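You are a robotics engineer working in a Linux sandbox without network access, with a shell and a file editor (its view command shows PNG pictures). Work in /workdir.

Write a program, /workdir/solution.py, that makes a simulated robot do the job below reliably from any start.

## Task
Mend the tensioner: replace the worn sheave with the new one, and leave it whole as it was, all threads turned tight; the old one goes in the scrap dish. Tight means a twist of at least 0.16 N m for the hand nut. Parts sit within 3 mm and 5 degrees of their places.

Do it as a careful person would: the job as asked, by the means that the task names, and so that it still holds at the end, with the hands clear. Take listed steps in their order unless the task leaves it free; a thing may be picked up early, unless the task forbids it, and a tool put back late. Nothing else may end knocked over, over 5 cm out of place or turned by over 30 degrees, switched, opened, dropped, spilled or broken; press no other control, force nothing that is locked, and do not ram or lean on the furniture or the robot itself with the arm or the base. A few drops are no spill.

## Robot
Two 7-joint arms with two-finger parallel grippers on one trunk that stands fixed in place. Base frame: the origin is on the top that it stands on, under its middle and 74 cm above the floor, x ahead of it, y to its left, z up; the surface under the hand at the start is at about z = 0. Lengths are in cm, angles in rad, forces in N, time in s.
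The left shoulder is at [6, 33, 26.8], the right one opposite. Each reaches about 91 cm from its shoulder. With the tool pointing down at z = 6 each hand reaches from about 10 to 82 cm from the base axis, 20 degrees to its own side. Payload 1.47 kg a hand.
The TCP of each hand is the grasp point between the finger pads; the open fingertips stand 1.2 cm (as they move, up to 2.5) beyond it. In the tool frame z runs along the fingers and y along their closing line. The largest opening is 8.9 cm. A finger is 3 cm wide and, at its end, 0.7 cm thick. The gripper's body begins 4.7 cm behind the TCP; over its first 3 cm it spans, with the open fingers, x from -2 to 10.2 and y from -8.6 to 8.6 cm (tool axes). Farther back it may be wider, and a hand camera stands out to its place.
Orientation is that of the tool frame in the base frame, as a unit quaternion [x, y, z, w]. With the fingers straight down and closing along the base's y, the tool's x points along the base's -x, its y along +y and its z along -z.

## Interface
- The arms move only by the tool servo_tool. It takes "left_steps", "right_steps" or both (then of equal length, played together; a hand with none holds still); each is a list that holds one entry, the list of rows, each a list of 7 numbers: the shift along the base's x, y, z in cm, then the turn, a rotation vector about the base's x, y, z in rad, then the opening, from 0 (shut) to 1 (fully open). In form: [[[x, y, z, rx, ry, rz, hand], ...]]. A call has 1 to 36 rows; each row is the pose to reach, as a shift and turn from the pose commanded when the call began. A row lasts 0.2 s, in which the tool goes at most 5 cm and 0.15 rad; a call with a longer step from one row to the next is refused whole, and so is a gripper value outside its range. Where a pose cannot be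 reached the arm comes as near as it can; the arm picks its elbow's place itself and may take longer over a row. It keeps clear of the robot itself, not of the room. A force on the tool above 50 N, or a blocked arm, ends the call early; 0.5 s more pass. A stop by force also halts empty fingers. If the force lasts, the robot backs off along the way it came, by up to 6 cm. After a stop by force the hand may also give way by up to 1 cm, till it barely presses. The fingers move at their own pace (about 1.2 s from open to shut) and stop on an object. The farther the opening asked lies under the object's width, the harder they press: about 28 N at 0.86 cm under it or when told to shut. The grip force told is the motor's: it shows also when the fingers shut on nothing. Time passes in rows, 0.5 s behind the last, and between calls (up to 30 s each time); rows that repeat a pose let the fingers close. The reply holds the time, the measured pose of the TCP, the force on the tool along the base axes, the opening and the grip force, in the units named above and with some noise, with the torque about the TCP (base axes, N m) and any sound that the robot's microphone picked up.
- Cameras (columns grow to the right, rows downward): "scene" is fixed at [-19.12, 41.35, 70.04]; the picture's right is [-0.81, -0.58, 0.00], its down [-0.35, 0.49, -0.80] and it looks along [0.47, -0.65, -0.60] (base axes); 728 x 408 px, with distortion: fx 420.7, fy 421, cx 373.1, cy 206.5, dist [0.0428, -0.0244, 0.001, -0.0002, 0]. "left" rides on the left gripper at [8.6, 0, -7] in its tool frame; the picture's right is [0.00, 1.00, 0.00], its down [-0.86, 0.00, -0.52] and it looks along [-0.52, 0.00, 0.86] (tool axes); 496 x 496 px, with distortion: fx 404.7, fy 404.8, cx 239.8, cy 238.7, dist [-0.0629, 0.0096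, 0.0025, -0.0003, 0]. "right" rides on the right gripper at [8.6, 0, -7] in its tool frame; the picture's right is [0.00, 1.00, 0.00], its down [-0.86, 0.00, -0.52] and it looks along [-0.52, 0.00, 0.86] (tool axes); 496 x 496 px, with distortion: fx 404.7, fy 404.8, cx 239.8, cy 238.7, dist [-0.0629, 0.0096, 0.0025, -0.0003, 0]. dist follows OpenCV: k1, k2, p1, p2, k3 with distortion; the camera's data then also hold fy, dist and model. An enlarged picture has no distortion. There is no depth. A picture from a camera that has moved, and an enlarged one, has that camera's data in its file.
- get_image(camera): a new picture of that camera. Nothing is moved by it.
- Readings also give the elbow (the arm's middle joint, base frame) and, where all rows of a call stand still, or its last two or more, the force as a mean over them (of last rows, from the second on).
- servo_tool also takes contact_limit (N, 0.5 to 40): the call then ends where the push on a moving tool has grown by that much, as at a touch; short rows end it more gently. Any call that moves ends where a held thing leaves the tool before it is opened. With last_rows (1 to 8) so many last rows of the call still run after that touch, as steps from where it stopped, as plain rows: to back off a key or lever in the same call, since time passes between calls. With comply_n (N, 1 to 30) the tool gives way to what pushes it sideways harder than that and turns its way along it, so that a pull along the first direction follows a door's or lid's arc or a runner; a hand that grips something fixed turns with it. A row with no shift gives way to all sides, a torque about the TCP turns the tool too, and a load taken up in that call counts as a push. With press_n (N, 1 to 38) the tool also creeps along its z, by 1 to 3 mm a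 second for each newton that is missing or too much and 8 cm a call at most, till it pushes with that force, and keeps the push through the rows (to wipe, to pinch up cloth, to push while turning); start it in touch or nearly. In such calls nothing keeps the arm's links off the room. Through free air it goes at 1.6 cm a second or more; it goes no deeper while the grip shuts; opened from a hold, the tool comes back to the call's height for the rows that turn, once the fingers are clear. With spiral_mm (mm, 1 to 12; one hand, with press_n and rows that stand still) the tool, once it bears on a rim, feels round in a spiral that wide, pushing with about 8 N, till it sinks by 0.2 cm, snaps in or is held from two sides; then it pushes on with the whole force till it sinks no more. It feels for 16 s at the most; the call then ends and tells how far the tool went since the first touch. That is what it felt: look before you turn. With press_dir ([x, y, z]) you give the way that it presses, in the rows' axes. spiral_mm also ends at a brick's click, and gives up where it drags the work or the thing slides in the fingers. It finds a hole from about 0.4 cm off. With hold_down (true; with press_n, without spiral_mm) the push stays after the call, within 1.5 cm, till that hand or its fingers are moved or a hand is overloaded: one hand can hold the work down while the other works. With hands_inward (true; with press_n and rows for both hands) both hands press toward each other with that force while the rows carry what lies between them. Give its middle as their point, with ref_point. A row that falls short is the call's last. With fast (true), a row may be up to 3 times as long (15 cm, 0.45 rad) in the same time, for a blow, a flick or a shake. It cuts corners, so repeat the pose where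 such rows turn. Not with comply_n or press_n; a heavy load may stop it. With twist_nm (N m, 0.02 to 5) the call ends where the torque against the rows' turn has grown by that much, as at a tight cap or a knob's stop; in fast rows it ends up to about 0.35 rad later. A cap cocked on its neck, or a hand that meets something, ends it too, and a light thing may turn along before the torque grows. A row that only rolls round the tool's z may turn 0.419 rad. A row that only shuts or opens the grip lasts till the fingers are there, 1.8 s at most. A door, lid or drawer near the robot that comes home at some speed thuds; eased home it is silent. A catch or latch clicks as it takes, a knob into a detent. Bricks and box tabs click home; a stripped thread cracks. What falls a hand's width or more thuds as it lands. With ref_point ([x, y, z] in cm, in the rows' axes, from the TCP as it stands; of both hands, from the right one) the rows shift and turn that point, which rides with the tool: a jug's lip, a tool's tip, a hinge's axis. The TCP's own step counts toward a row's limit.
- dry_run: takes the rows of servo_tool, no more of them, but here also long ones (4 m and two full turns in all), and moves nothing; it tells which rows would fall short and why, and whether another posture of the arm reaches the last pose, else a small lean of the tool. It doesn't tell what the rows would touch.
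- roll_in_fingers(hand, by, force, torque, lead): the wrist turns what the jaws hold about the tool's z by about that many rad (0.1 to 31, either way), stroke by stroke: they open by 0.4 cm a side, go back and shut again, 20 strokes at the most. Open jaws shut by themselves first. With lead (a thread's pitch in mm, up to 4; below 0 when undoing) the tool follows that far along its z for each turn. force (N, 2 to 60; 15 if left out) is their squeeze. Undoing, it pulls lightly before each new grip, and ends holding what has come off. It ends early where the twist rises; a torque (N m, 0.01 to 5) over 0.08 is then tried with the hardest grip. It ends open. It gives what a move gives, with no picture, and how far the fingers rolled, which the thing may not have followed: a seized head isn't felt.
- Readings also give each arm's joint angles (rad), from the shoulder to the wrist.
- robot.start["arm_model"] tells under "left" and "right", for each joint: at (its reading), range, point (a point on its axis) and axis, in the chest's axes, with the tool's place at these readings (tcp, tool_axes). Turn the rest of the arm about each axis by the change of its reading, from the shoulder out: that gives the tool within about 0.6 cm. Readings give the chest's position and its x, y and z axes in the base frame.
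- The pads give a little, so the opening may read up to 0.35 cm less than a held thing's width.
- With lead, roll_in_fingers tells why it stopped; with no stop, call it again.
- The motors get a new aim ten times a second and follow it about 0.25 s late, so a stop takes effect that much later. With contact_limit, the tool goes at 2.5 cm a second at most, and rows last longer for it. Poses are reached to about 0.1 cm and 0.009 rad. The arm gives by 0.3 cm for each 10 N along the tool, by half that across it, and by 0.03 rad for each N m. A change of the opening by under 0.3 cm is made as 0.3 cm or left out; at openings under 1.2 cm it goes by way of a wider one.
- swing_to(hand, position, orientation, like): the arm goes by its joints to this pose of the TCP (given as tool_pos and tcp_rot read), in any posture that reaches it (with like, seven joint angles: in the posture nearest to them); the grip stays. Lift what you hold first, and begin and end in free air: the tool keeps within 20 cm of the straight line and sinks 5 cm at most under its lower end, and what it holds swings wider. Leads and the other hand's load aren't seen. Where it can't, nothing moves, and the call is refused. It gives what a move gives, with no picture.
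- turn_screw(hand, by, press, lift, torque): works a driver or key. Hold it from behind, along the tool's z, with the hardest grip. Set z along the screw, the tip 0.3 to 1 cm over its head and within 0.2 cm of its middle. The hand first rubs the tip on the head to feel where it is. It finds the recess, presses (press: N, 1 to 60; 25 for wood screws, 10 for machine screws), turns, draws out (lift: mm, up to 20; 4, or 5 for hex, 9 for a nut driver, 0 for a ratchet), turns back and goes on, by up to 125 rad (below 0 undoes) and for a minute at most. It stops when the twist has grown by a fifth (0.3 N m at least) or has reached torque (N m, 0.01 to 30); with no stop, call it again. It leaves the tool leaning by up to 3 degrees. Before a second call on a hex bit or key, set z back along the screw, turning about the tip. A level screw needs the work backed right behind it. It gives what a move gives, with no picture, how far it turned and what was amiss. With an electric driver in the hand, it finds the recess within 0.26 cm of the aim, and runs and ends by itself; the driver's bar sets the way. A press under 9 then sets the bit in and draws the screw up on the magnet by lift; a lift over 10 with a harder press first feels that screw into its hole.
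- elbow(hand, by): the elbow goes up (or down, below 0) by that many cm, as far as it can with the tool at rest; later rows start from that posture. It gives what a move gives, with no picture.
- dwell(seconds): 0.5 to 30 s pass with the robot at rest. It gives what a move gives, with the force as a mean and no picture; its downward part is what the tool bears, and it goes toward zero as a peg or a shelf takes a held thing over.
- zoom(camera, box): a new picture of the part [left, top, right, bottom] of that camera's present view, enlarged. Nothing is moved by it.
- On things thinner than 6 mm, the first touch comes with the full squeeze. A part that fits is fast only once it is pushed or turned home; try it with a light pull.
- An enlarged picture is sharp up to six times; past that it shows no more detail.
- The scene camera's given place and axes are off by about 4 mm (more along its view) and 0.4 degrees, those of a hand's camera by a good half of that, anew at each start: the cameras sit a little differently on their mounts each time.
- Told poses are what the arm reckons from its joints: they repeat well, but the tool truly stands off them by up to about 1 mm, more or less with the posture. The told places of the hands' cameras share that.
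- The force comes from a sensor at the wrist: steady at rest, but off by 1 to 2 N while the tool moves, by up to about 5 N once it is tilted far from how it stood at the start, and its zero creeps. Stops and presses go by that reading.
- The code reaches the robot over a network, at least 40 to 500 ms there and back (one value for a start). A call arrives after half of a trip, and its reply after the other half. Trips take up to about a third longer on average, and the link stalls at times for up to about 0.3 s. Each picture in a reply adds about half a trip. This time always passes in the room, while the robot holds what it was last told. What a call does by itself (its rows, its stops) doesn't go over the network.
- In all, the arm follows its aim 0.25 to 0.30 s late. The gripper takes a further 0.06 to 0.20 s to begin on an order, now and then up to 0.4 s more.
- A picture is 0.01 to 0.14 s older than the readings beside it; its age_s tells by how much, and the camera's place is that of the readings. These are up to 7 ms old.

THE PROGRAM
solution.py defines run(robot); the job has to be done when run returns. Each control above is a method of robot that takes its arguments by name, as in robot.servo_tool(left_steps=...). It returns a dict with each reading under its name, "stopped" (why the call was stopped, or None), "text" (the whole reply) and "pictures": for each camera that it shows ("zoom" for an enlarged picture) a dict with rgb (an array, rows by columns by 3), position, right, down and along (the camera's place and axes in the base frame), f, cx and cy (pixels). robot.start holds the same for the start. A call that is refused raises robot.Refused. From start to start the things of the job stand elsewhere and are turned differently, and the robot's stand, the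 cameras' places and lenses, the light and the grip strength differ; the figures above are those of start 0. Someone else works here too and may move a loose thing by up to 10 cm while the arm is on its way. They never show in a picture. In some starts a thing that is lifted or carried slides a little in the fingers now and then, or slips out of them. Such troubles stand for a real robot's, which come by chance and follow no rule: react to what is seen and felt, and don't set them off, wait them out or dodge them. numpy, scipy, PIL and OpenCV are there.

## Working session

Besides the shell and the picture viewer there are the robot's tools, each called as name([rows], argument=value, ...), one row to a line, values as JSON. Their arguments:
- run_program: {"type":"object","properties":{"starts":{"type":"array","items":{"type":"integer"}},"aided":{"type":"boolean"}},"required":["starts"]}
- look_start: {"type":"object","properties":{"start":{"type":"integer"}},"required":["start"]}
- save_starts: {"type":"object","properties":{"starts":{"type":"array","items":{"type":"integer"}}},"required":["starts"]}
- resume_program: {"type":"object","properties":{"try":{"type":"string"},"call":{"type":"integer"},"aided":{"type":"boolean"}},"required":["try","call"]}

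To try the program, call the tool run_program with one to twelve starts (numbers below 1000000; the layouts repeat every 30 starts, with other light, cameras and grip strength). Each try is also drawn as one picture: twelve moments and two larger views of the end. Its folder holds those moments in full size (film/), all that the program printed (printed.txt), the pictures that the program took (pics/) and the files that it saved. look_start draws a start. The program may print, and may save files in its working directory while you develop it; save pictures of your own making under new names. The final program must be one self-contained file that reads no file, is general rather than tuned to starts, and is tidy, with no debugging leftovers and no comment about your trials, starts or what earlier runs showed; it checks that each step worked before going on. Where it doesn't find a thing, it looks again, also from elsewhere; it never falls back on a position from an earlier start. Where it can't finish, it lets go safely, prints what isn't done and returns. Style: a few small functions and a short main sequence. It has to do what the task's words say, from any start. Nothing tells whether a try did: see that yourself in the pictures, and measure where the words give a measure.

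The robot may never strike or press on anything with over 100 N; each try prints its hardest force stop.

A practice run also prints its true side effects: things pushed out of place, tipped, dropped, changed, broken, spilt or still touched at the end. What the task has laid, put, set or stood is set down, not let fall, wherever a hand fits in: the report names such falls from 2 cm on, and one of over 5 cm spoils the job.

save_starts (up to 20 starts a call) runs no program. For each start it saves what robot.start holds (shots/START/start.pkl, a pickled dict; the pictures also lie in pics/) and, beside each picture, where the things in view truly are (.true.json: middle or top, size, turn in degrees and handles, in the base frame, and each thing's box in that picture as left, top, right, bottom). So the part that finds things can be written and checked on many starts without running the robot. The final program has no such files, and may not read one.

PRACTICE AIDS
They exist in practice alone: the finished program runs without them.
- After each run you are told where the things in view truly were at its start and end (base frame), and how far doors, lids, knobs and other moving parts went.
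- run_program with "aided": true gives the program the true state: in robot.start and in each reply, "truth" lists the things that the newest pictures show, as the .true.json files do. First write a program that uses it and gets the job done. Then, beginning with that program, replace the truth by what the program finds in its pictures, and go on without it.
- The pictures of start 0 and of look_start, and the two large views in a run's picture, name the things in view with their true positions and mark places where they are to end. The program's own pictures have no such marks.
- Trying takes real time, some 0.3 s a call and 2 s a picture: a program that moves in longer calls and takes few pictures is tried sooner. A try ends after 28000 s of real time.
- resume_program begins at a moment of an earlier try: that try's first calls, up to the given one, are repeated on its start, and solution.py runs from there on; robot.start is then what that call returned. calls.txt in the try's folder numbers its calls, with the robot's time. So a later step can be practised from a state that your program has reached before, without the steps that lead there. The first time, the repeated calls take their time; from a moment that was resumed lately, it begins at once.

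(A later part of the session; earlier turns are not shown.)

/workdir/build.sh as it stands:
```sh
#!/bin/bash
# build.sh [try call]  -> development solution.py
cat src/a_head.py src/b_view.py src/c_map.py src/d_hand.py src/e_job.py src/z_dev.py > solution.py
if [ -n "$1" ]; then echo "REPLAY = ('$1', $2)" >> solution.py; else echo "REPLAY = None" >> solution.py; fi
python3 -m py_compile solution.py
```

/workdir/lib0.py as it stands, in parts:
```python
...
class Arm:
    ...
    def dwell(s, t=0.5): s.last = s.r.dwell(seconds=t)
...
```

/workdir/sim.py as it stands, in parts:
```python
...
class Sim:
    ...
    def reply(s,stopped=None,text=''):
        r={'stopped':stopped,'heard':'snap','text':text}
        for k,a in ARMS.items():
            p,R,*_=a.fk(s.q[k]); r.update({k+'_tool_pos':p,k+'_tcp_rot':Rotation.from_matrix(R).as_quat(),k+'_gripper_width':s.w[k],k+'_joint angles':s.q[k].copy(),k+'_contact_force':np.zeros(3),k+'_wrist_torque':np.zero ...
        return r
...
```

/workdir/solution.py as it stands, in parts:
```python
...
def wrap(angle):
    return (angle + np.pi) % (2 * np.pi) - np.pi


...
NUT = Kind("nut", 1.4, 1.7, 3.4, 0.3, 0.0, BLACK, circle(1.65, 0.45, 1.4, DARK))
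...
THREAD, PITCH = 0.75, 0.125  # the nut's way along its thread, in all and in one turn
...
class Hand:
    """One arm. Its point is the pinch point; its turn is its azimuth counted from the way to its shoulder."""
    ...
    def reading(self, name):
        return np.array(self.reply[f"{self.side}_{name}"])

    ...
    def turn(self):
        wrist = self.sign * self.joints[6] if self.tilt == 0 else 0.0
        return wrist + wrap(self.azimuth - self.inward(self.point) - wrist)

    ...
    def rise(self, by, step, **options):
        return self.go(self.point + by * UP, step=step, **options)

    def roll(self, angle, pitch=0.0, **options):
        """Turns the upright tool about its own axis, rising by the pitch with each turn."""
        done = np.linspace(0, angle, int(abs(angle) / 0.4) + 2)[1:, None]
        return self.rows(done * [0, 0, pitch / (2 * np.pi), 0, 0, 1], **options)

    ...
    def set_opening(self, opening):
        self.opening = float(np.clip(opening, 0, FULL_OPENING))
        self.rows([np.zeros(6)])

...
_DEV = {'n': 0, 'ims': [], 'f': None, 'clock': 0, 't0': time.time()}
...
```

```bash
cd /workdir; cut -c1-200 runs/041_start22/log.txt
```

```text
[5 422s 1662r] cw -0.08 [-0.1  -0.09  0.04] [-0.8  0.7  0. ] 13.53 3.4 
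        | link yaw -179.0 tilt 2 z [11.9, 13.0] |  nut yaw -41.0 tilt 0 z [13.0, 14.4]
[6 423s 1673r] cw -0.14 [-0.09 -0.13  0.42] [-1.3 -0.3 -0.1] 13.53 3.4 
        | link yaw -179.0 tilt 2 z [11.9, 13.0] |  nut yaw -43.0 tilt 0 z [13.0, 14.4]
[7 424s 1686r] cw -0.23 [-0.12 -0.1   0.32] [-0.7  0.3  0.1] 13.54 3.37 
        | link yaw -179.0 tilt 2 z [11.9, 13.0] |  nut yaw -43.0 tilt 0 z [13.0, 14.4]
[8 425s 1696r] cw -0.31 [-0.08 -0.09  0.3 ] [-0.7  0.3  0. ] 13.54 3.33 
        | link yaw -179.0 tilt 2 z [11.9, 13.0] |  nut yaw -43.0 tilt 0 z [13.0, 14.4]
[9 426s 1705r] cw -0.38 [-0.05 -0.1   0.43] [-1.2  0.3  0.1] 13.54 3.37 
        | link yaw -179.0 tilt 2 z [11.9, 13.0] |  nut yaw -43.0 tilt 0 z [13.0, 14.4]
[10 427s 1718r] cw -0.46 [-0.06 -0.13  0.46] [-0.8  1.1  0. ] 13.52 3.4 
        | link yaw -179.0 tilt 2 z [11.9, 13.0] |  nut yaw -43.0 tilt 0 z [13.0, 14.4]
[11 428s 1728r] cw -0.55 [-0.1  -0.15  0.36] [-0.1  1.9  0. ] 13.51 3.4 
        | link yaw -179.0 tilt 2 z [11.9, 13.0] |  nut yaw -43.0 tilt 0 z [13.0, 14.4]
[12 429s 1738r] cw -0.64 [-0.06 -0.12  0.21] [-0.2  1.2 -0.2] 13.51 3.37 
        | link yaw -179.0 tilt 2 z [11.9, 13.0] |  nut yaw -43.0 tilt 0 z [13.0, 14.4]
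[13 430s 1751r] cw -0.71 [-0.11 -0.09  0.43] [-0.6  0.6  0. ] 13.51 3.33 
        | link yaw -179.0 tilt 2 z [11.9, 13.0] |  nut yaw -43.0 tilt 0 z [13.0, 14.4]
[14 431s 1762r] cw -0.78 [-0.11 -0.1   0.55] [-0.7  0.3 -0.3] 13.51 3.37 
        | link yaw -179.0 tilt 2 z [11.9, 13.0] |  nut yaw -43.0 tilt 0 z [13.0, 14.4]
[15 432s 1772r] cw -0.86 [-0.09 -0.09  0.48] [-1.   0.3  0.3] 13.51 3.4 
        | link yaw -179.0 tilt 2 z [11.9, 13.0] |  nut yaw -43.0 tilt 0 z [13.0, 14.4]
[16 432s 1784r] ccw 0.04 [-0.09 -0.1  -0.04] [-0.8  0.6 -0.2] 13.51 3.4 
        | link yaw -179.0 tilt 2 z [11.9, 13.0] |  nut yaw -41.0 tilt 0 z [13.0, 14.4]
[17 433s 1794r] ccw 0.08 [-0.12 -0.12 -0.02] [-1.1  0.4  0. ] 13.51 3.4 
        | link yaw -179.0 tilt 2 z [11.9, 13.0] |  nut yaw -38.0 tilt 0 z [13.0, 14.4]
[18 434s 1803r] ccw 0.13 [-0.09 -0.08 -0.04] [-0.6  0.1 -0.2] 13.51 3.4 
        | link yaw -179.0 tilt 2 z [11.9, 13.0] |  nut yaw -35.0 tilt 0 z [13.0, 14.4]
[19 435s 1812r] ccw 0.18 [-0.12 -0.13 -0.03] [-0.8  0.8  0.1] 13.51 3.4 
        | link yaw -179.0 tilt 2 z [11.9, 13.0] |  nut yaw -32.0 tilt 0 z [13.0, 14.4]
[20 436s 1820r] ccw 0.23 [-0.14 -0.12 -0.03] [-0.6  1.1 -0.1] 13.51 3.4 
        | link yaw -179.0 tilt 2 z [11.9, 13.0] |  nut yaw -29.0 tilt 0 z [13.0, 14.4]
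[21 437s 1827r] ccw 0.28 [-0.1  -0.11 -0.02] [-0.6  0.7  0.2] 13.51 3.4 
        | link yaw -179.0 tilt 2 z [11.9, 13.0] |  nut yaw -27.0 tilt 0 z [13.0, 14.4]
[22 438s 1837r] ccw 0.33 [-0.13 -0.1  -0.04] [-0.5  0.7  0.2] 13.51 3.4 
        | link yaw -179.0 tilt 2 z [11.9, 13.0] |  nut yaw -24.0 tilt 0 z [13.0, 14.4]
[23 439s 1844r] ccw 0.38 [-0.12 -0.07 -0.04] [-0.3  0.8  0. ] 13.52 3.4 
        | link yaw -179.0 tilt 2 z [11.9, 13.0] |  nut yaw -21.0 tilt 0 z [13.0, 14.4]
[24 440s 1852r] ccw 0.43 [-0.11 -0.07 -0.03] [-0.4  0.7  0.1] 13.52 3.4 
        | link yaw -178.0 tilt 2 z [11.9, 13.0] |  nut yaw -18.0 tilt 0 z [13.0, 14.4]
[25 441s 1860r] ccw 0.48 [-0.1  -0.09 -0.03] [-0.5  0.4  0.1] 13.52 3.4 
        | link yaw -178.0 tilt 2 z [11.9, 13.0] |  nut yaw -15.0 tilt 0 z [13.0, 14.4]
[26 442s 1870r] ccw 0.53 [-0.14 -0.07 -0.03] [-0.3  0.8  0. ] 13.52 3.4 
        | link yaw -178.0 tilt 2 z [11.9, 13.0] |  nut yaw -12.0 tilt 0 z [13.0, 14.4]
[27 442s 1880r] ccw 0.58 [-0.09 -0.09 -0.02] [-0.3  0.7  0.2] 13.52 3.4 
        | link yaw -178.0 tilt 2 z [11.9, 13.0] |  nut yaw -9.0 tilt 0 z [13.0, 14.4]
[28 443s 1888r] ccw 0.63 [-0.13 -0.12 -0.03] [-0.6  0.9 -0.1] 13.52 3.4 
        | link yaw -178.0 tilt 2 z [11.9, 13.0] |  nut yaw -7.0 tilt 0 z [13.0, 14.4]
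[29 444s 1897r] ccw 0.68 [-0.12 -0.11 -0.02] [-0.8  0.7  0.1] 13.52 3.4 
        | link yaw -178.0 tilt 2 z [11.9, 13.0] |  nut yaw -4.0 tilt 0 z [13.0, 14.4]
[30 445s 1907r] ccw 0.73 [-0.14 -0.12 -0.03] [-0.8  0.8  0.2] 13.52 3.4 
        | link yaw -178.0 tilt 2 z [11.9, 13.0] |  nut yaw -1.0 tilt 0 z [13.0, 14.4]
[31 446s 1918r] ccw 0.78 [-0.13 -0.12 -0.03] [-0.6  1.   0.2] 13.52 3.4 
        | link yaw -178.0 tilt 2 z [11.9, 13.0] |  nut yaw 2.0 tilt 0 z [13.0, 14.4]
[32 447s 1927r] ccw 0.83 [-0.1  -0.14 -0.03] [-0.6  0.8  0.3] 13.52 3.4 
        | link yaw -178.0 tilt 2 z [11.8, 13.0] |  nut yaw 5.0 tilt 0 z [13.0, 14.4]
[33 448s 1934r] ccw 0.88 [-0.1  -0.11 -0.02] [-0.7  0.5  0.2] 13.53 3.4 
        | link yaw -178.0 tilt 2 z [11.8, 13.0] |  nut yaw 8.0 tilt 0 z [13.0, 14.4]
[34 449s 1942r] ccw 0.93 [-0.14 -0.1  -0.03] [-0.7  0.6 -0.1] 13.53 3.4 
        | link yaw -178.0 tilt 2 z [11.8, 13.0] |  nut yaw 11.0 tilt 0 z [13.0, 14.4]
[35 450s 1950r] ccw 0.98 [-0.12 -0.07 -0.03] [-0.3  0.8  0.4] 13.53 3.4 
        | link yaw -178.0 tilt 2 z [11.8, 13.0] |  nut yaw 13.0 tilt 0 z [13.0, 14.4]
[36 450s 1958r] ccw 1.03 [-0.11 -0.08 -0.03] [-0.3  1.1  0.5] 13.53 3.4 
        | link yaw -178.0 tilt 3 z [11.8, 13.0] |  nut yaw 16.0 tilt 0 z [13.0, 14.4]
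[37 451s 1966r] ccw 1.08 [-0.1  -0.1  -0.01] [-0.4  0.8 -0.1] 13.53 3.4 
        | link yaw -178.0 tilt 3 z [11.8, 13.0] |  nut yaw 19.0 tilt 0 z [13.0, 14.4]
[38 452s 1976r] ccw 1.13 [-0.05 -0.1  -0.03] [-0.7  0.1  0.1] 13.53 3.4 
        | link yaw -178.0 tilt 3 z [11.8, 13.0] |  nut yaw 22.0 tilt 0 z [13.0, 14.4]
[39 453s 1986r] ccw 1.18 [-0.12 -0.06 -0.02] [-0.5  0.5  0.1] 13.53 3.4 
        | link yaw -178.0 tilt 3 z [11.8, 13.0] |  nut yaw 25.0 tilt 0 z [13.0, 14.4]
```

```bash
cd /workdir && grep -n dwell runs/040_start22/calls.txt runs/040_start9/calls.txt
cat > x13.py <<'EOF'

# ---- torque profiles
def tr(hand):
    out = ''
    for it in hand.reply.get('truth') or []:
        if 'nut' in it['name'] or 'link' in it['name']:
            out += f" | {it['name'][-4:]} {it['yaw']:.0f} t{it['tilt']} {it['foot_top_z']}"
    return out
def _run(robot):
    hands = [Hand(robot, "left"), Hand(robot, "right")]
    hand = min(hands, key=lambda h: h.point[2])
    found = robot.start['clock'] < 300
    hand.opening = 4.3
    hand.set_opening(4.3)
    hand.roll((-0.5 if found else -2.0) - hand.turn())
    hand.set_opening(NUT.width - 1.2)
    hand.reply = hand.robot.dwell(seconds=1)
    t0, total = hand.reading("wrist_torque")[2], 0
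    script = [(-0.04, 20), (0.06, 18), (-0.06, 30), (0.06, 14)] if found else [(0.2, 19), (-0.1, 44), (0.03, 8)]
    for step, n in script:
        high = 0
        for i in range(n):
            a = hand.azimuth
            hand.roll(step, PITCH)
            total += wrap(hand.azimuth - a)
            tq = hand.reading("wrist_torque") - [0, 0, t0]
            print(f"{total:6.2f} {tq[2]:6.2f}", hand.force, hand.width, hand.sounds, tr(hand), file=_DEV['f'], flush=True)
            high += tq[2] > 0.4
            if high >= 2 or 'crack' in hand.sounds: break
        print(file=_DEV['f'])
    hand.set_opening(4.6)
    hand.rise(4, 1)
EOF
./build.sh && cat x13.py >> solution.py
```

```text
runs/040_start22/calls.txt:108:108 145.2 s dwell
runs/040_start22/calls.txt:236:236 429.4 s dwell
runs/040_start9/calls.txt:109:109 136.8 s dwell
runs/040_start9/calls.txt:237:237 419.3 s dwell
```

resume_program(try="runs/040_start22", call=226, aided=true)

```text
start 22: the program ran to its end; ended at 486 s after 75 calls; force stops 0; side effects: none; picture: runs/042_start22/film.png
truly, at the start (base frame, cm): line sheave middle [55.0, 2.0, 3.1], turned 180.0 degrees; new sheave middle [72.0, 16.0, 0.9], turned 0.0 degrees; line sheave middle [55.0, 2.0, 8.5], turned -180.0 degrees; line sheave middle [55.0, 2.0, 11.2], turned -180.0 degrees; guard link middle [55.0, -0.8, 12.4], turned -180.0 degrees; hand nut middle [55.0, 2.0, 13.7], turned -180.0 degrees; thread cap middle [55.0, 2.0, 15.3], turned -180.0 degrees; worn sheave middle [55.0, 2.0, 5.8], turned -180.0 degrees; scrap dish inside top [20.0, 1.0, 0.4], turned -180.0 degrees; leaflet middle [59.6, -23.2, 13.3], turned 164.0 degrees; scrap dish middle [20.0, 1.0, 1.5], turned -180.0 degrees
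truly, at the end (base frame, cm): line sheave middle [55.0, 2.0, 3.1], turned 180.0 degrees; new sheave middle [72.0, 16.0, 0.9], turned 0.0 degrees; line sheave middle [55.0, 2.0, 8.5], turned 180.0 degrees; line sheave middle [55.0, 2.0, 11.2], turned -180.0 degrees; guard link middle [55.0, -0.9, 12.4], turned -180.0 degrees; hand nut middle [55.0, 2.0, 13.7], turned -33.0 degrees; thread cap middle [60.0, 16.4, 0.8], turned -165.0 degrees; worn sheave middle [55.0, 2.0, 5.8], turned -180.0 degrees; scrap dish inside top [20.0, 1.0, 0.4], turned -180.0 degrees; leaflet middle [59.6, -23.2, 13.3], turned 164.0 degrees; scrap dish middle [20.0, 1.0, 1.5], turned -180.0 degrees
```

resume_program(try="runs/040_start22", call=108, aided=true)

```text
start 22: the program ran to its end; ended at 211 s after 70 calls; force stops 0; side effects: none; picture: runs/043_start22/film.png
truly, at the start (base frame, cm): line sheave middle [55.0, 2.0, 3.1], turned 180.0 degrees; new sheave middle [72.0, 16.0, 0.9], turned 0.0 degrees; line sheave middle [55.0, 2.0, 8.5], turned -180.0 degrees; line sheave middle [55.0, 2.0, 11.2], turned -180.0 degrees; guard link middle [55.0, -0.8, 12.4], turned -180.0 degrees; hand nut middle [55.0, 2.0, 13.7], turned -180.0 degrees; thread cap middle [55.0, 2.0, 15.3], turned -180.0 degrees; worn sheave middle [55.0, 2.0, 5.8], turned -180.0 degrees; scrap dish inside top [20.0, 1.0, 0.4], turned -180.0 degrees; leaflet middle [59.6, -23.2, 13.3], turned 164.0 degrees; scrap dish middle [20.0, 1.0, 1.5], turned -180.0 degrees
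truly, at the end (base frame, cm): line sheave middle [55.0, 2.0, 3.1], turned 180.0 degrees; new sheave middle [72.0, 16.0, 0.9], turned 0.0 degrees; line sheave middle [55.0, 2.0, 8.5], turned 180.0 degrees; line sheave middle [55.0, 2.0, 11.2], turned 180.0 degrees; guard link middle [55.0, -0.9, 12.4], turned 180.0 degrees; hand nut middle [55.0, 2.0, 13.7], turned -175.0 degrees; thread cap middle [60.0, 16.4, 0.8], turned -165.0 degrees; worn sheave middle [55.0, 2.0, 5.8], turned -180.0 degrees; scrap dish inside top [20.0, 1.0, 0.4], turned -180.0 degrees; leaflet middle [59.6, -23.2, 13.3], turned 164.0 degrees; scrap dish middle [20.0, 1.0, 1.5], turned -180.0 degrees
```

```bash
cd /workdir; cut -c1-200 runs/042_start22/log.txt; echo =======; cut -c1-200 runs/043_start22/log.txt
```

```text
  0.21  -0.02 [-0.5  1.  -0.2] 3.4   | link -179 t2 [11.9, 13.0] |  nut -25 t0 [13.0, 14.4]
  0.40   0.00 [-0.2  0.8  0.1] 3.4   | link -179 t2 [11.9, 13.0] |  nut -13 t0 [13.0, 14.4]
  0.60   0.00 [-0.3  0.9 -0.1] 3.4   | link -179 t2 [11.8, 13.0] |  nut -2 t0 [13.0, 14.4]
  0.80   0.01 [0.  0.4 0.4] 3.4   | link -178 t3 [11.8, 13.0] |  nut 10 t0 [13.0, 14.4]
  1.00   0.00 [-0.3  0.3  0.1] 3.4   | link -178 t3 [11.8, 13.0] |  nut 21 t0 [13.0, 14.4]
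  1.21  -0.03 [-0.4  0.8 -0.1] 3.4   | link -178 t3 [11.8, 13.0] |  nut 33 t0 [13.0, 14.4]
  1.40   0.01 [-0.8  0.5  0. ] 3.4   | link -178 t3 [11.8, 13.1] |  nut 44 t0 [13.0, 14.4]
  1.60   0.00 [-0.6  0.6  0. ] 3.4   | link -178 t3 [11.8, 13.1] |  nut 55 t0 [13.0, 14.4]
  1.81  -0.02 [-0.7  0.7 -0.1] 3.4   | link -178 t3 [11.8, 13.1] |  nut 67 t0 [13.0, 14.4]
  2.00  -0.03 [-0.3  0.6 -0.1] 3.4   | link -178 t3 [11.8, 13.1] |  nut 78 t0 [13.0, 14.4]
  2.20  -0.03 [-0.1  0.9 -0.1] 3.4   | link -178 t3 [11.8, 13.1] |  nut 90 t0 [13.0, 14.4]
  2.40  -0.01 [-0.6  0.7  0.1] 3.4   | link -178 t3 [11.8, 13.1] |  nut 101 t0 [13.0, 14.4]
  2.60   0.00 [-0.4  0.8 -0.2] 3.4   | link -178 t3 [11.8, 13.1] |  nut 113 t0 [13.0, 14.4]
  2.81   0.00 [-0.8  0.9 -0.1] 3.4   | link -178 t3 [11.8, 13.1] |  nut 124 t0 [13.0, 14.4]
  3.00   0.00 [-1.2  1.8  2.2] 3.4   | link -178 t3 [11.8, 13.1] |  nut 136 t0 [13.0, 14.4]
  3.20  -0.03 [-1.3  1.7  2.5] 3.4   | link -178 t3 [11.8, 13.1] |  nut 147 t0 [13.0, 14.4]
  3.40  -0.02 [-1.3  1.6  2.6] 3.4   | link -178 t3 [11.8, 13.1] |  nut 159 t0 [13.1, 14.5]
  3.61  -0.02 [-1.6  1.4  2.8] 3.4   | link -178 t3 [11.8, 13.1] |  nut 170 t0 [13.1, 14.5]
  3.80  -0.02 [-1.4  1.5  3. ] 3.4   | link -178 t3 [11.8, 13.1] |  nut -178 t0 [13.1, 14.5]

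  3.71   0.04 [-1.2  1.2  2.6] 3.4   | link -178 t3 [11.8, 13.1] |  nut 176 t0 [13.1, 14.5]
  3.61   0.04 [-1.3  1.2  2.8] 3.4   | link -178 t3 [11.8, 13.1] |  nut 171 t0 [13.1, 14.5]
  3.51   0.04 [-1.5  1.1  2.7] 3.4   | link -178 t3 [11.8, 13.1] |  nut 165 t0 [13.1, 14.5]
  3.41   0.04 [-1.3  1.3  2.7] 3.4   | link -178 t3 [11.8, 13.1] |  nut 159 t0 [13.1, 14.5]
  3.31   0.04 [-1.5  0.8  2.5] 3.4   | link -178 t3 [11.8, 13.1] |  nut 153 t0 [13.0, 14.4]
  3.21   0.04 [-1.   1.5  2.6] 3.4   | link -178 t3 [11.8, 13.1] |  nut 147 t0 [13.0, 14.4]
  3.11   0.04 [-1.6  0.4  2.7] 3.4   | link -178 t3 [11.8, 13.1] |  nut 142 t0 [13.0, 14.4]
  3.01   0.04 [-1.1  1.3  3. ] 3.4   | link -178 t3 [11.8, 13.1] |  nut 136 t0 [13.0, 14.4]
  2.91   0.04 [-1.3  0.7  2.9] 3.4   | link -178 t3 [11.8, 13.1] |  nut 130 t0 [13.0, 14.4]
  2.81   0.04 [-1.2  1.2  2.5] 3.4   | link -178 t3 [11.8, 13.1] |  nut 124 t0 [13.0, 14.4]
  2.71   0.04 [-1.3  1.2  2.7] 3.4   | link -178 t3 [11.8, 13.1] |  nut 119 t0 [13.0, 14.4]
  2.61   0.03 [-0.2  0.7  0. ] 3.4   | link -178 t3 [11.8, 13.1] |  nut 113 t0 [13.0, 14.4]
  2.51   0.02 [-0.5  0.2 -0.1] 3.4   | link -178 t3 [11.8, 13.1] |  nut 107 t0 [13.0, 14.4]
  2.41   0.02 [-0.5  0.5 -0.2] 3.4   | link -178 t3 [11.8, 13.1] |  nut 101 t0 [13.0, 14.4]
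  2.30   0.03 [-0.5  0.4  0.1] 3.4   | link -178 t3 [11.8, 13.1] |  nut 96 t0 [13.0, 14.4]
  2.21   0.03 [-0.4  0.9  0.3] 3.4   | link -178 t3 [11.8, 13.1] |  nut 90 t0 [13.0, 14.4]
  2.10   0.04 [-0.9  0.2  0. ] 3.4   | link -178 t3 [11.8, 13.1] |  nut 84 t0 [13.0, 14.4]
  2.01   0.02 [-0.7  0.6  0. ] 3.4   | link -178 t3 [11.8, 13.1] |  nut 78 t0 [13.0, 14.4]
  1.91   0.03 [-1.1  0.1  0.1] 3.4   | link -178 t3 [11.8, 13.1] |  nut 73 t0 [13.0, 14.4]
  1.80   0.03 [-0.9  0.7  0.3] 3.4   | link -178 t3 [11.8, 13.1] |  nut 67 t0 [13.0, 14.4]
  1.70   0.04 [-1.   0.2  0.3] 3.4   | link -178 t3 [11.8, 13.1] |  nut 61 t0 [13.0, 14.4]
  1.60   0.02 [-0.9  0.8  0.2] 3.4   | link -178 t3 [11.8, 13.1] |  nut 55 t0 [13.0, 14.4]
  1.51   0.03 [-0.6  0.7  0.5] 3.4   | link -179 t3 [11.8, 13.1] |  nut 50 t0 [13.0, 14.4]
  1.40   0.03 [-0.9  0.6  0.3] 3.4   | link -179 t3 [11.8, 13.1] |  nut 44 t0 [13.0, 14.4]
  1.31   0.03 [-1.1  0.7  0.6] 3.4   | link -179 t3 [11.8, 13.0] |  nut 38 t0 [13.0, 14.4]
  1.20   0.01 [-0.9  0.8  0.1] 3.4   | link -179 t3 [11.8, 13.0] |  nut 32 t0 [13.0, 14.4]
  1.11   0.04 [-0.7  0.6  0.3] 3.4   | link -179 t3 [11.8, 13.0] |  nut 27 t0 [13.0, 14.4]
  1.00   0.03 [-0.4  0.9  0.3] 3.4   | link -179 t3 [11.8, 13.0] |  nut 21 t0 [13.0, 14.4]
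  0.91   0.03 [-0.8  0.8  0.3] 3.4   | link -179 t3 [11.8, 13.0] |  nut 15 t0 [13.0, 14.4]
  0.80   0.02 [-0.5  1.  -0.1] 3.4   | link -179 t2 [11.8, 13.0] |  nut 10 t0 [13.0, 14.4]
  0.71   0.04 [-0.9  0.2  0. ] 3.4   | link -179 t2 [11.8, 13.0] |  nut 4 t0 [13.0, 14.4]
  0.60   0.04 [-0.7  0.9 -0.2] 3.4   | link -179 t2 [11.8, 13.0] |  nut -2 t0 [13.0, 14.4]
  0.51   0.03 [-0.8  0.4  0.1] 3.4   | link -180 t2 [11.9, 13.0] |  nut -8 t0 [13.0, 14.4]
  0.40   0.02 [-0.7  1.   0.1] 3.4   | link -180 t2 [11.9, 13.0] |  nut -13 t0 [13.0, 14.4]
  0.30   0.02 [-0.8  0.5  0.1] 3.4   | link -180 t2 [11.9, 13.0] |  nut -19 t0 [13.0, 14.4]
  0.20   0.03 [-0.6  0.9  0.2] 3.4   | link -180 t2 [11.9, 13.0] |  nut -25 t0 [13.0, 14.4]
  0.11   0.04 [-0.4  0.7 -0.2] 3.4   | link -180 t2 [11.9, 13.0] |  nut -31 t0 [13.0, 14.4]
  0.01   0.03 [-0.9  0.8  0.1] 3.4   | link -180 t2 [11.9, 13.0] |  nut -36 t0 [13.0, 14.4]
 -0.09   0.03 [-0.3  0.8  0. ] 3.4   | link 180 t2 [11.9, 13.0] |  nut -42 t0 [13.0, 14.4]
 -0.19   0.42 [-0.2 -0.1 -0.2] 3.4   | link 180 t2 [11.9, 13.0] |  nut -44 t0 [13.0, 14.4]
 -0.29   0.26 [-0.2  1.  -0.2] 3.37   | link 180 t2 [11.9, 13.0] |  nut -44 t0 [13.0, 14.4]
 -0.38   0.48 [ 0.3 -0.4  0. ] 3.33   | link 180 t2 [11.9, 13.0] |  nut -44 t0 [13.0, 14.4]

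 -0.38  -0.14 [1.8 0.8 0. ] 3.33   | link 180 t2 [11.9, 13.0] |  nut -44 t0 [13.0, 14.4]
 -0.34  -0.02 [ 0.5  1.2 -0.2] 3.33   | link 180 t2 [11.9, 13.0] |  nut -43 t0 [13.0, 14.4]
 -0.31  -0.02 [-0.2  1.3  0.1] 3.33   | link 180 t2 [11.9, 13.0] |  nut -41 t0 [13.0, 14.4]
 -0.28  -0.01 [-0.4  1.   0.1] 3.33   | link 180 t2 [11.9, 13.0] |  nut -40 t0 [13.0, 14.4]
 -0.25  -0.01 [-0.6  0.8 -0.1] 3.33   | link 180 t2 [11.9, 13.0] |  nut -38 t0 [13.0, 14.4]
 -0.22  -0.02 [-0.9  0.5  0.2] 3.33   | link -180 t2 [11.9, 13.0] |  nut -36 t0 [13.0, 14.4]
 -0.19  -0.02 [-0.7  0.5  0.1] 3.33   | link -180 t2 [11.9, 13.0] |  nut -34 t0 [13.0, 14.4]
 -0.16  -0.02 [-0.6  0.6  0.1] 3.33   | link -180 t2 [11.9, 13.0] |  nut -33 t0 [13.0, 14.4]

=======
 -0.02   0.45 [-0.7 -3.  -0.3] 3.37   | link -180 t3 [11.8, 13.0] |  nut 180 t0 [13.0, 14.4]
 -0.06   0.44 [-2.5 -0.4  0. ] 3.4   | link -180 t3 [11.8, 13.0] |  nut 180 t0 [13.0, 14.4]

 -0.03  -0.30 [-3.4  0.3  0. ] 3.4   | link -180 t3 [11.8, 13.0] |  nut -178 t0 [13.0, 14.4]
  0.03  -0.30 [-3.4  0.1  0.1] 3.4   | link -180 t3 [11.8, 13.0] |  nut -175 t0 [13.0, 14.4]
  0.09  -0.26 [-3.8 -0.3  0.1] 3.4   | link -180 t3 [11.8, 13.0] |  nut -171 t0 [13.0, 14.4]
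  0.15  -0.22 [-3.3 -0.1  0. ] 3.4   | link -179 t3 [11.8, 13.1] |  nut -168 t0 [13.0, 14.4]
  0.21  -0.18 [-3.2  0.  -0.1] 3.4   | link -179 t3 [11.8, 13.1] |  nut -164 t0 [13.0, 14.4]
  0.27  -0.14 [-3.8 -0.5 -0.1] 3.4   | link -179 t3 [11.8, 13.1] |  nut -161 t0 [13.0, 14.4]
  0.33  -0.10 [-3.5 -0.5 -0.1] 3.4   | link -179 t3 [11.8, 13.1] |  nut -157 t0 [13.0, 14.4]
  0.39  -0.05 [-3.4 -0.4 -0.1] 3.4   | link -179 t3 [11.8, 13.1] |  nut -154 t0 [13.0, 14.4]
  0.46  -0.03 [-3.6 -0.6  0. ] 3.4   | link -179 t3 [11.8, 13.1] |  nut -150 t0 [13.0, 14.4]
  0.52  -0.02 [-3.9 -0.9  0.1] 3.4   | link -179 t3 [11.8, 13.1] |  nut -147 t0 [13.0, 14.4]
  0.58  -0.02 [-3.6 -0.3  0.2] 3.4   | link -179 t3 [11.8, 13.1] |  nut -143 t0 [13.0, 14.4]
  0.64  -0.03 [-3.8 -0.4 -0.1] 3.4   | link -178 t3 [11.8, 13.1] |  nut -140 t0 [13.0, 14.4]
  0.70  -0.02 [-4.6 -0.5  0.3] 3.4   | link -178 t3 [11.8, 13.1] |  nut -136 t0 [13.0, 14.4]
  0.75  -0.03 [-4.  -0.4 -0.4] 3.4   | link -178 t3 [11.8, 13.1] |  nut -133 t0 [13.0, 14.4]
  0.82  -0.03 [-4.1 -0.8 -0.4] 3.4   | link -178 t3 [11.8, 13.1] |  nut -130 t0 [13.0, 14.4]
  0.88  -0.03 [-2.3 -2.7 -0.2] 3.4   | link -178 t3 [11.8, 13.1] |  nut -126 t0 [13.0, 14.4]
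  0.94  -0.02 [-2.1 -2.5 -0.4] 3.4   | link -178 t3 [11.8, 13.1] |  nut -123 t0 [13.0, 14.4]
  1.00  -0.03 [-2.  -2.6 -0.2] 3.4   | link -178 t3 [11.8, 13.1] |  nut -119 t0 [13.0, 14.4]

  0.94   0.04 [-2.  -2.7 -0.4] 3.4   | link -179 t3 [11.8, 13.1] |  nut -122 t0 [13.0, 14.4]
  0.88   0.05 [-2.3 -2.9 -0.3] 3.4   | link -179 t3 [11.8, 13.1] |  nut -126 t0 [13.0, 14.4]
  0.82   0.04 [-2.1 -2.8 -0.6] 3.4   | link -179 t3 [11.8, 13.1] |  nut -130 t0 [13.0, 14.4]
  0.76   0.04 [-4.1 -0.9  0. ] 3.4   | link -179 t3 [11.8, 13.1] |  nut -133 t0 [13.0, 14.4]
  0.70   0.04 [-4.2 -0.9 -0.1] 3.4   | link -179 t3 [11.8, 13.1] |  nut -136 t0 [13.0, 14.4]
  0.64   0.04 [-4.1 -0.9  0. ] 3.4   | link -179 t3 [11.8, 13.1] |  nut -140 t0 [13.0, 14.4]
  0.58   0.04 [-3.8 -0.7  0.1] 3.4   | link -179 t3 [11.8, 13.1] |  nut -143 t0 [13.0, 14.4]
  0.52   0.04 [-4.  -0.9  0.2] 3.4   | link -179 t3 [11.8, 13.1] |  nut -147 t0 [13.0, 14.4]
  0.46   0.04 [-3.8 -0.6  0.1] 3.4   | link -180 t3 [11.8, 13.1] |  nut -150 t0 [13.0, 14.4]
  0.40   0.04 [-3.9 -0.6  0.3] 3.4   | link -180 t3 [11.8, 13.1] |  nut -154 t0 [13.0, 14.4]
  0.34   0.03 [-4.1 -0.7  0.1] 3.4   | link -180 t3 [11.8, 13.1] |  nut -157 t0 [13.0, 14.4]
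  0.28   0.04 [-3.9 -0.9  0.4] 3.4   | link -180 t3 [11.8, 13.1] |  nut -160 t0 [13.0, 14.4]
  0.23   0.04 [-3.9 -0.5  0.2] 3.4   | link -180 t3 [11.8, 13.0] |  nut -164 t0 [13.0, 14.4]
  0.16   0.04 [-4.2 -0.6  0.3] 3.4   | link 180 t3 [11.8, 13.0] |  nut -167 t0 [13.0, 14.4]
  0.10   0.04 [-4.  -0.7  0.3] 3.4   | link 180 t3 [11.8, 13.0] |  nut -171 t0 [13.0, 14.4]
  0.04   0.04 [-3.9 -0.7  0.3] 3.4   | link 180 t3 [11.8, 13.0] |  nut -174 t0 [13.0, 14.4]
 -0.02   0.04 [-4.  -0.4  0.1] 3.4   | link 180 t3 [11.8, 13.0] |  nut -178 t0 [13.0, 14.4]
 -0.08   0.04 [-3.8 -0.8  0.6] 3.4   | link 180 t3 [11.8, 13.0] |  nut 179 t0 [13.0, 14.4]
 -0.14   0.04 [-1.6 -0.4 -0.4] 3.4   | link 180 t3 [11.8, 13.0] |  nut 176 t0 [13.0, 14.4]
 -0.20   0.03 [-0.5  0.3 -0.4] 3.4   | link 179 t3 [11.8, 13.0] |  nut 172 t0 [13.0, 14.4]
 -0.26   0.04 [-0.7  0.   0.1] 3.4   | link 179 t2 [11.8, 13.0] |  nut 169 t0 [13.0, 14.4]
 -0.32   0.04 [-1.   0.1 -0.1] 3.4   | link 179 t2 [11.8, 13.0] |  nut 165 t0 [13.0, 14.4]
 -0.38   0.03 [-0.5  0.1 -0.1] 3.4   | link 179 t2 [11.9, 13.0] |  nut 162 t0 [13.0, 14.4]
 -0.44   0.04 [-0.6  0.1 -0.2] 3.4   | link 179 t2 [11.9, 13.0] |  nut 158 t0 [13.0, 14.4]
 -0.50   0.02 [-1.   0.2  0. ] 3.4   | link 179 t2 [11.9, 13.0] |  nut 155 t0 [13.0, 14.4]
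 -0.56   0.03 [-0.6  0.3 -0.3] 3.4   | link 179 t2 [11.9, 13.0] |  nut 152 t0 [13.0, 14.4]
 -0.62   0.04 [-0.6 -0.1 -0.4] 3.4   | link 179 t2 [11.9, 13.0] |  nut 148 t0 [13.0, 14.4]
 -0.68   0.04 [ 0.1 -0.2 -0.3] 3.4   | link 179 t2 [11.9, 13.0] |  nut 144 t0 [13.0, 14.4]
 -0.74   0.04 [ 0.2  0.2 -0.2] 3.4   | link 179 t2 [11.9, 13.0] |  nut 141 t0 [13.0, 14.4]
 -0.80   0.02 [-0.6 -0.1 -0.2] 3.4   | link 179 t2 [11.9, 13.0] |  nut 138 t0 [13.0, 14.4]

 -0.74  -0.01 [-0.5  0.5 -0.2] 3.4   | link 179 t2 [11.9, 13.0] |  nut 141 t0 [13.0, 14.4]
 -0.68  -0.01 [-0.7  0.2 -0.1] 3.4   | link 179 t2 [11.9, 13.0] |  nut 144 t0 [13.0, 14.4]
 -0.62  -0.03 [-0.9  0.4 -0.1] 3.4   | link 179 t2 [11.9, 13.0] |  nut 148 t0 [13.0, 14.4]
 -0.56  -0.03 [-0.3  0.2 -0.4] 3.4   | link 179 t2 [11.9, 13.0] |  nut 151 t0 [13.0, 14.4]
 -0.50  -0.01 [-0.8  0.  -0.3] 3.4   | link 179 t2 [11.9, 13.0] |  nut 155 t0 [13.0, 14.4]
 -0.44  -0.01 [-0.8  0.2 -0.1] 3.4   | link 179 t2 [11.9, 13.0] |  nut 158 t0 [13.0, 14.4]
 -0.39  -0.02 [-0.7  0.  -0.1] 3.4   | link 179 t2 [11.9, 13.0] |  nut 161 t0 [13.0, 14.4]
 -0.32  -0.02 [-1.   0.  -0.1] 3.4   | link 179 t2 [11.9, 13.0] |  nut 165 t0 [13.0, 14.4]
 -0.26  -0.01 [-0.6  0.3 -0.2] 3.4   | link 179 t2 [11.8, 13.0] |  nut 168 t0 [13.0, 14.4]
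 -0.20  -0.01 [-0.3  0.5 -0.5] 3.4   | link 179 t2 [11.8, 13.0] |  nut 172 t0 [13.0, 14.4]
 -0.14  -0.03 [-0.7  0.1 -0.3] 3.4   | link 180 t3 [11.8, 13.0] |  nut 175 t0 [13.0, 14.4]
 -0.09  -0.01 [-1.1 -0.3 -0.2] 3.4   | link 180 t3 [11.8, 13.0] |  nut 178 t0 [13.0, 14.4]
 -0.03  -0.03 [-3.3  0.2  0.3] 3.4   | link 180 t3 [11.8, 13.0] |  nut -178 t0 [13.0, 14.4]
  0.04  -0.03 [-3.2  0.3  0.4] 3.4   | link 180 t3 [11.8, 13.0] |  nut -175 t0 [13.0, 14.4]
```

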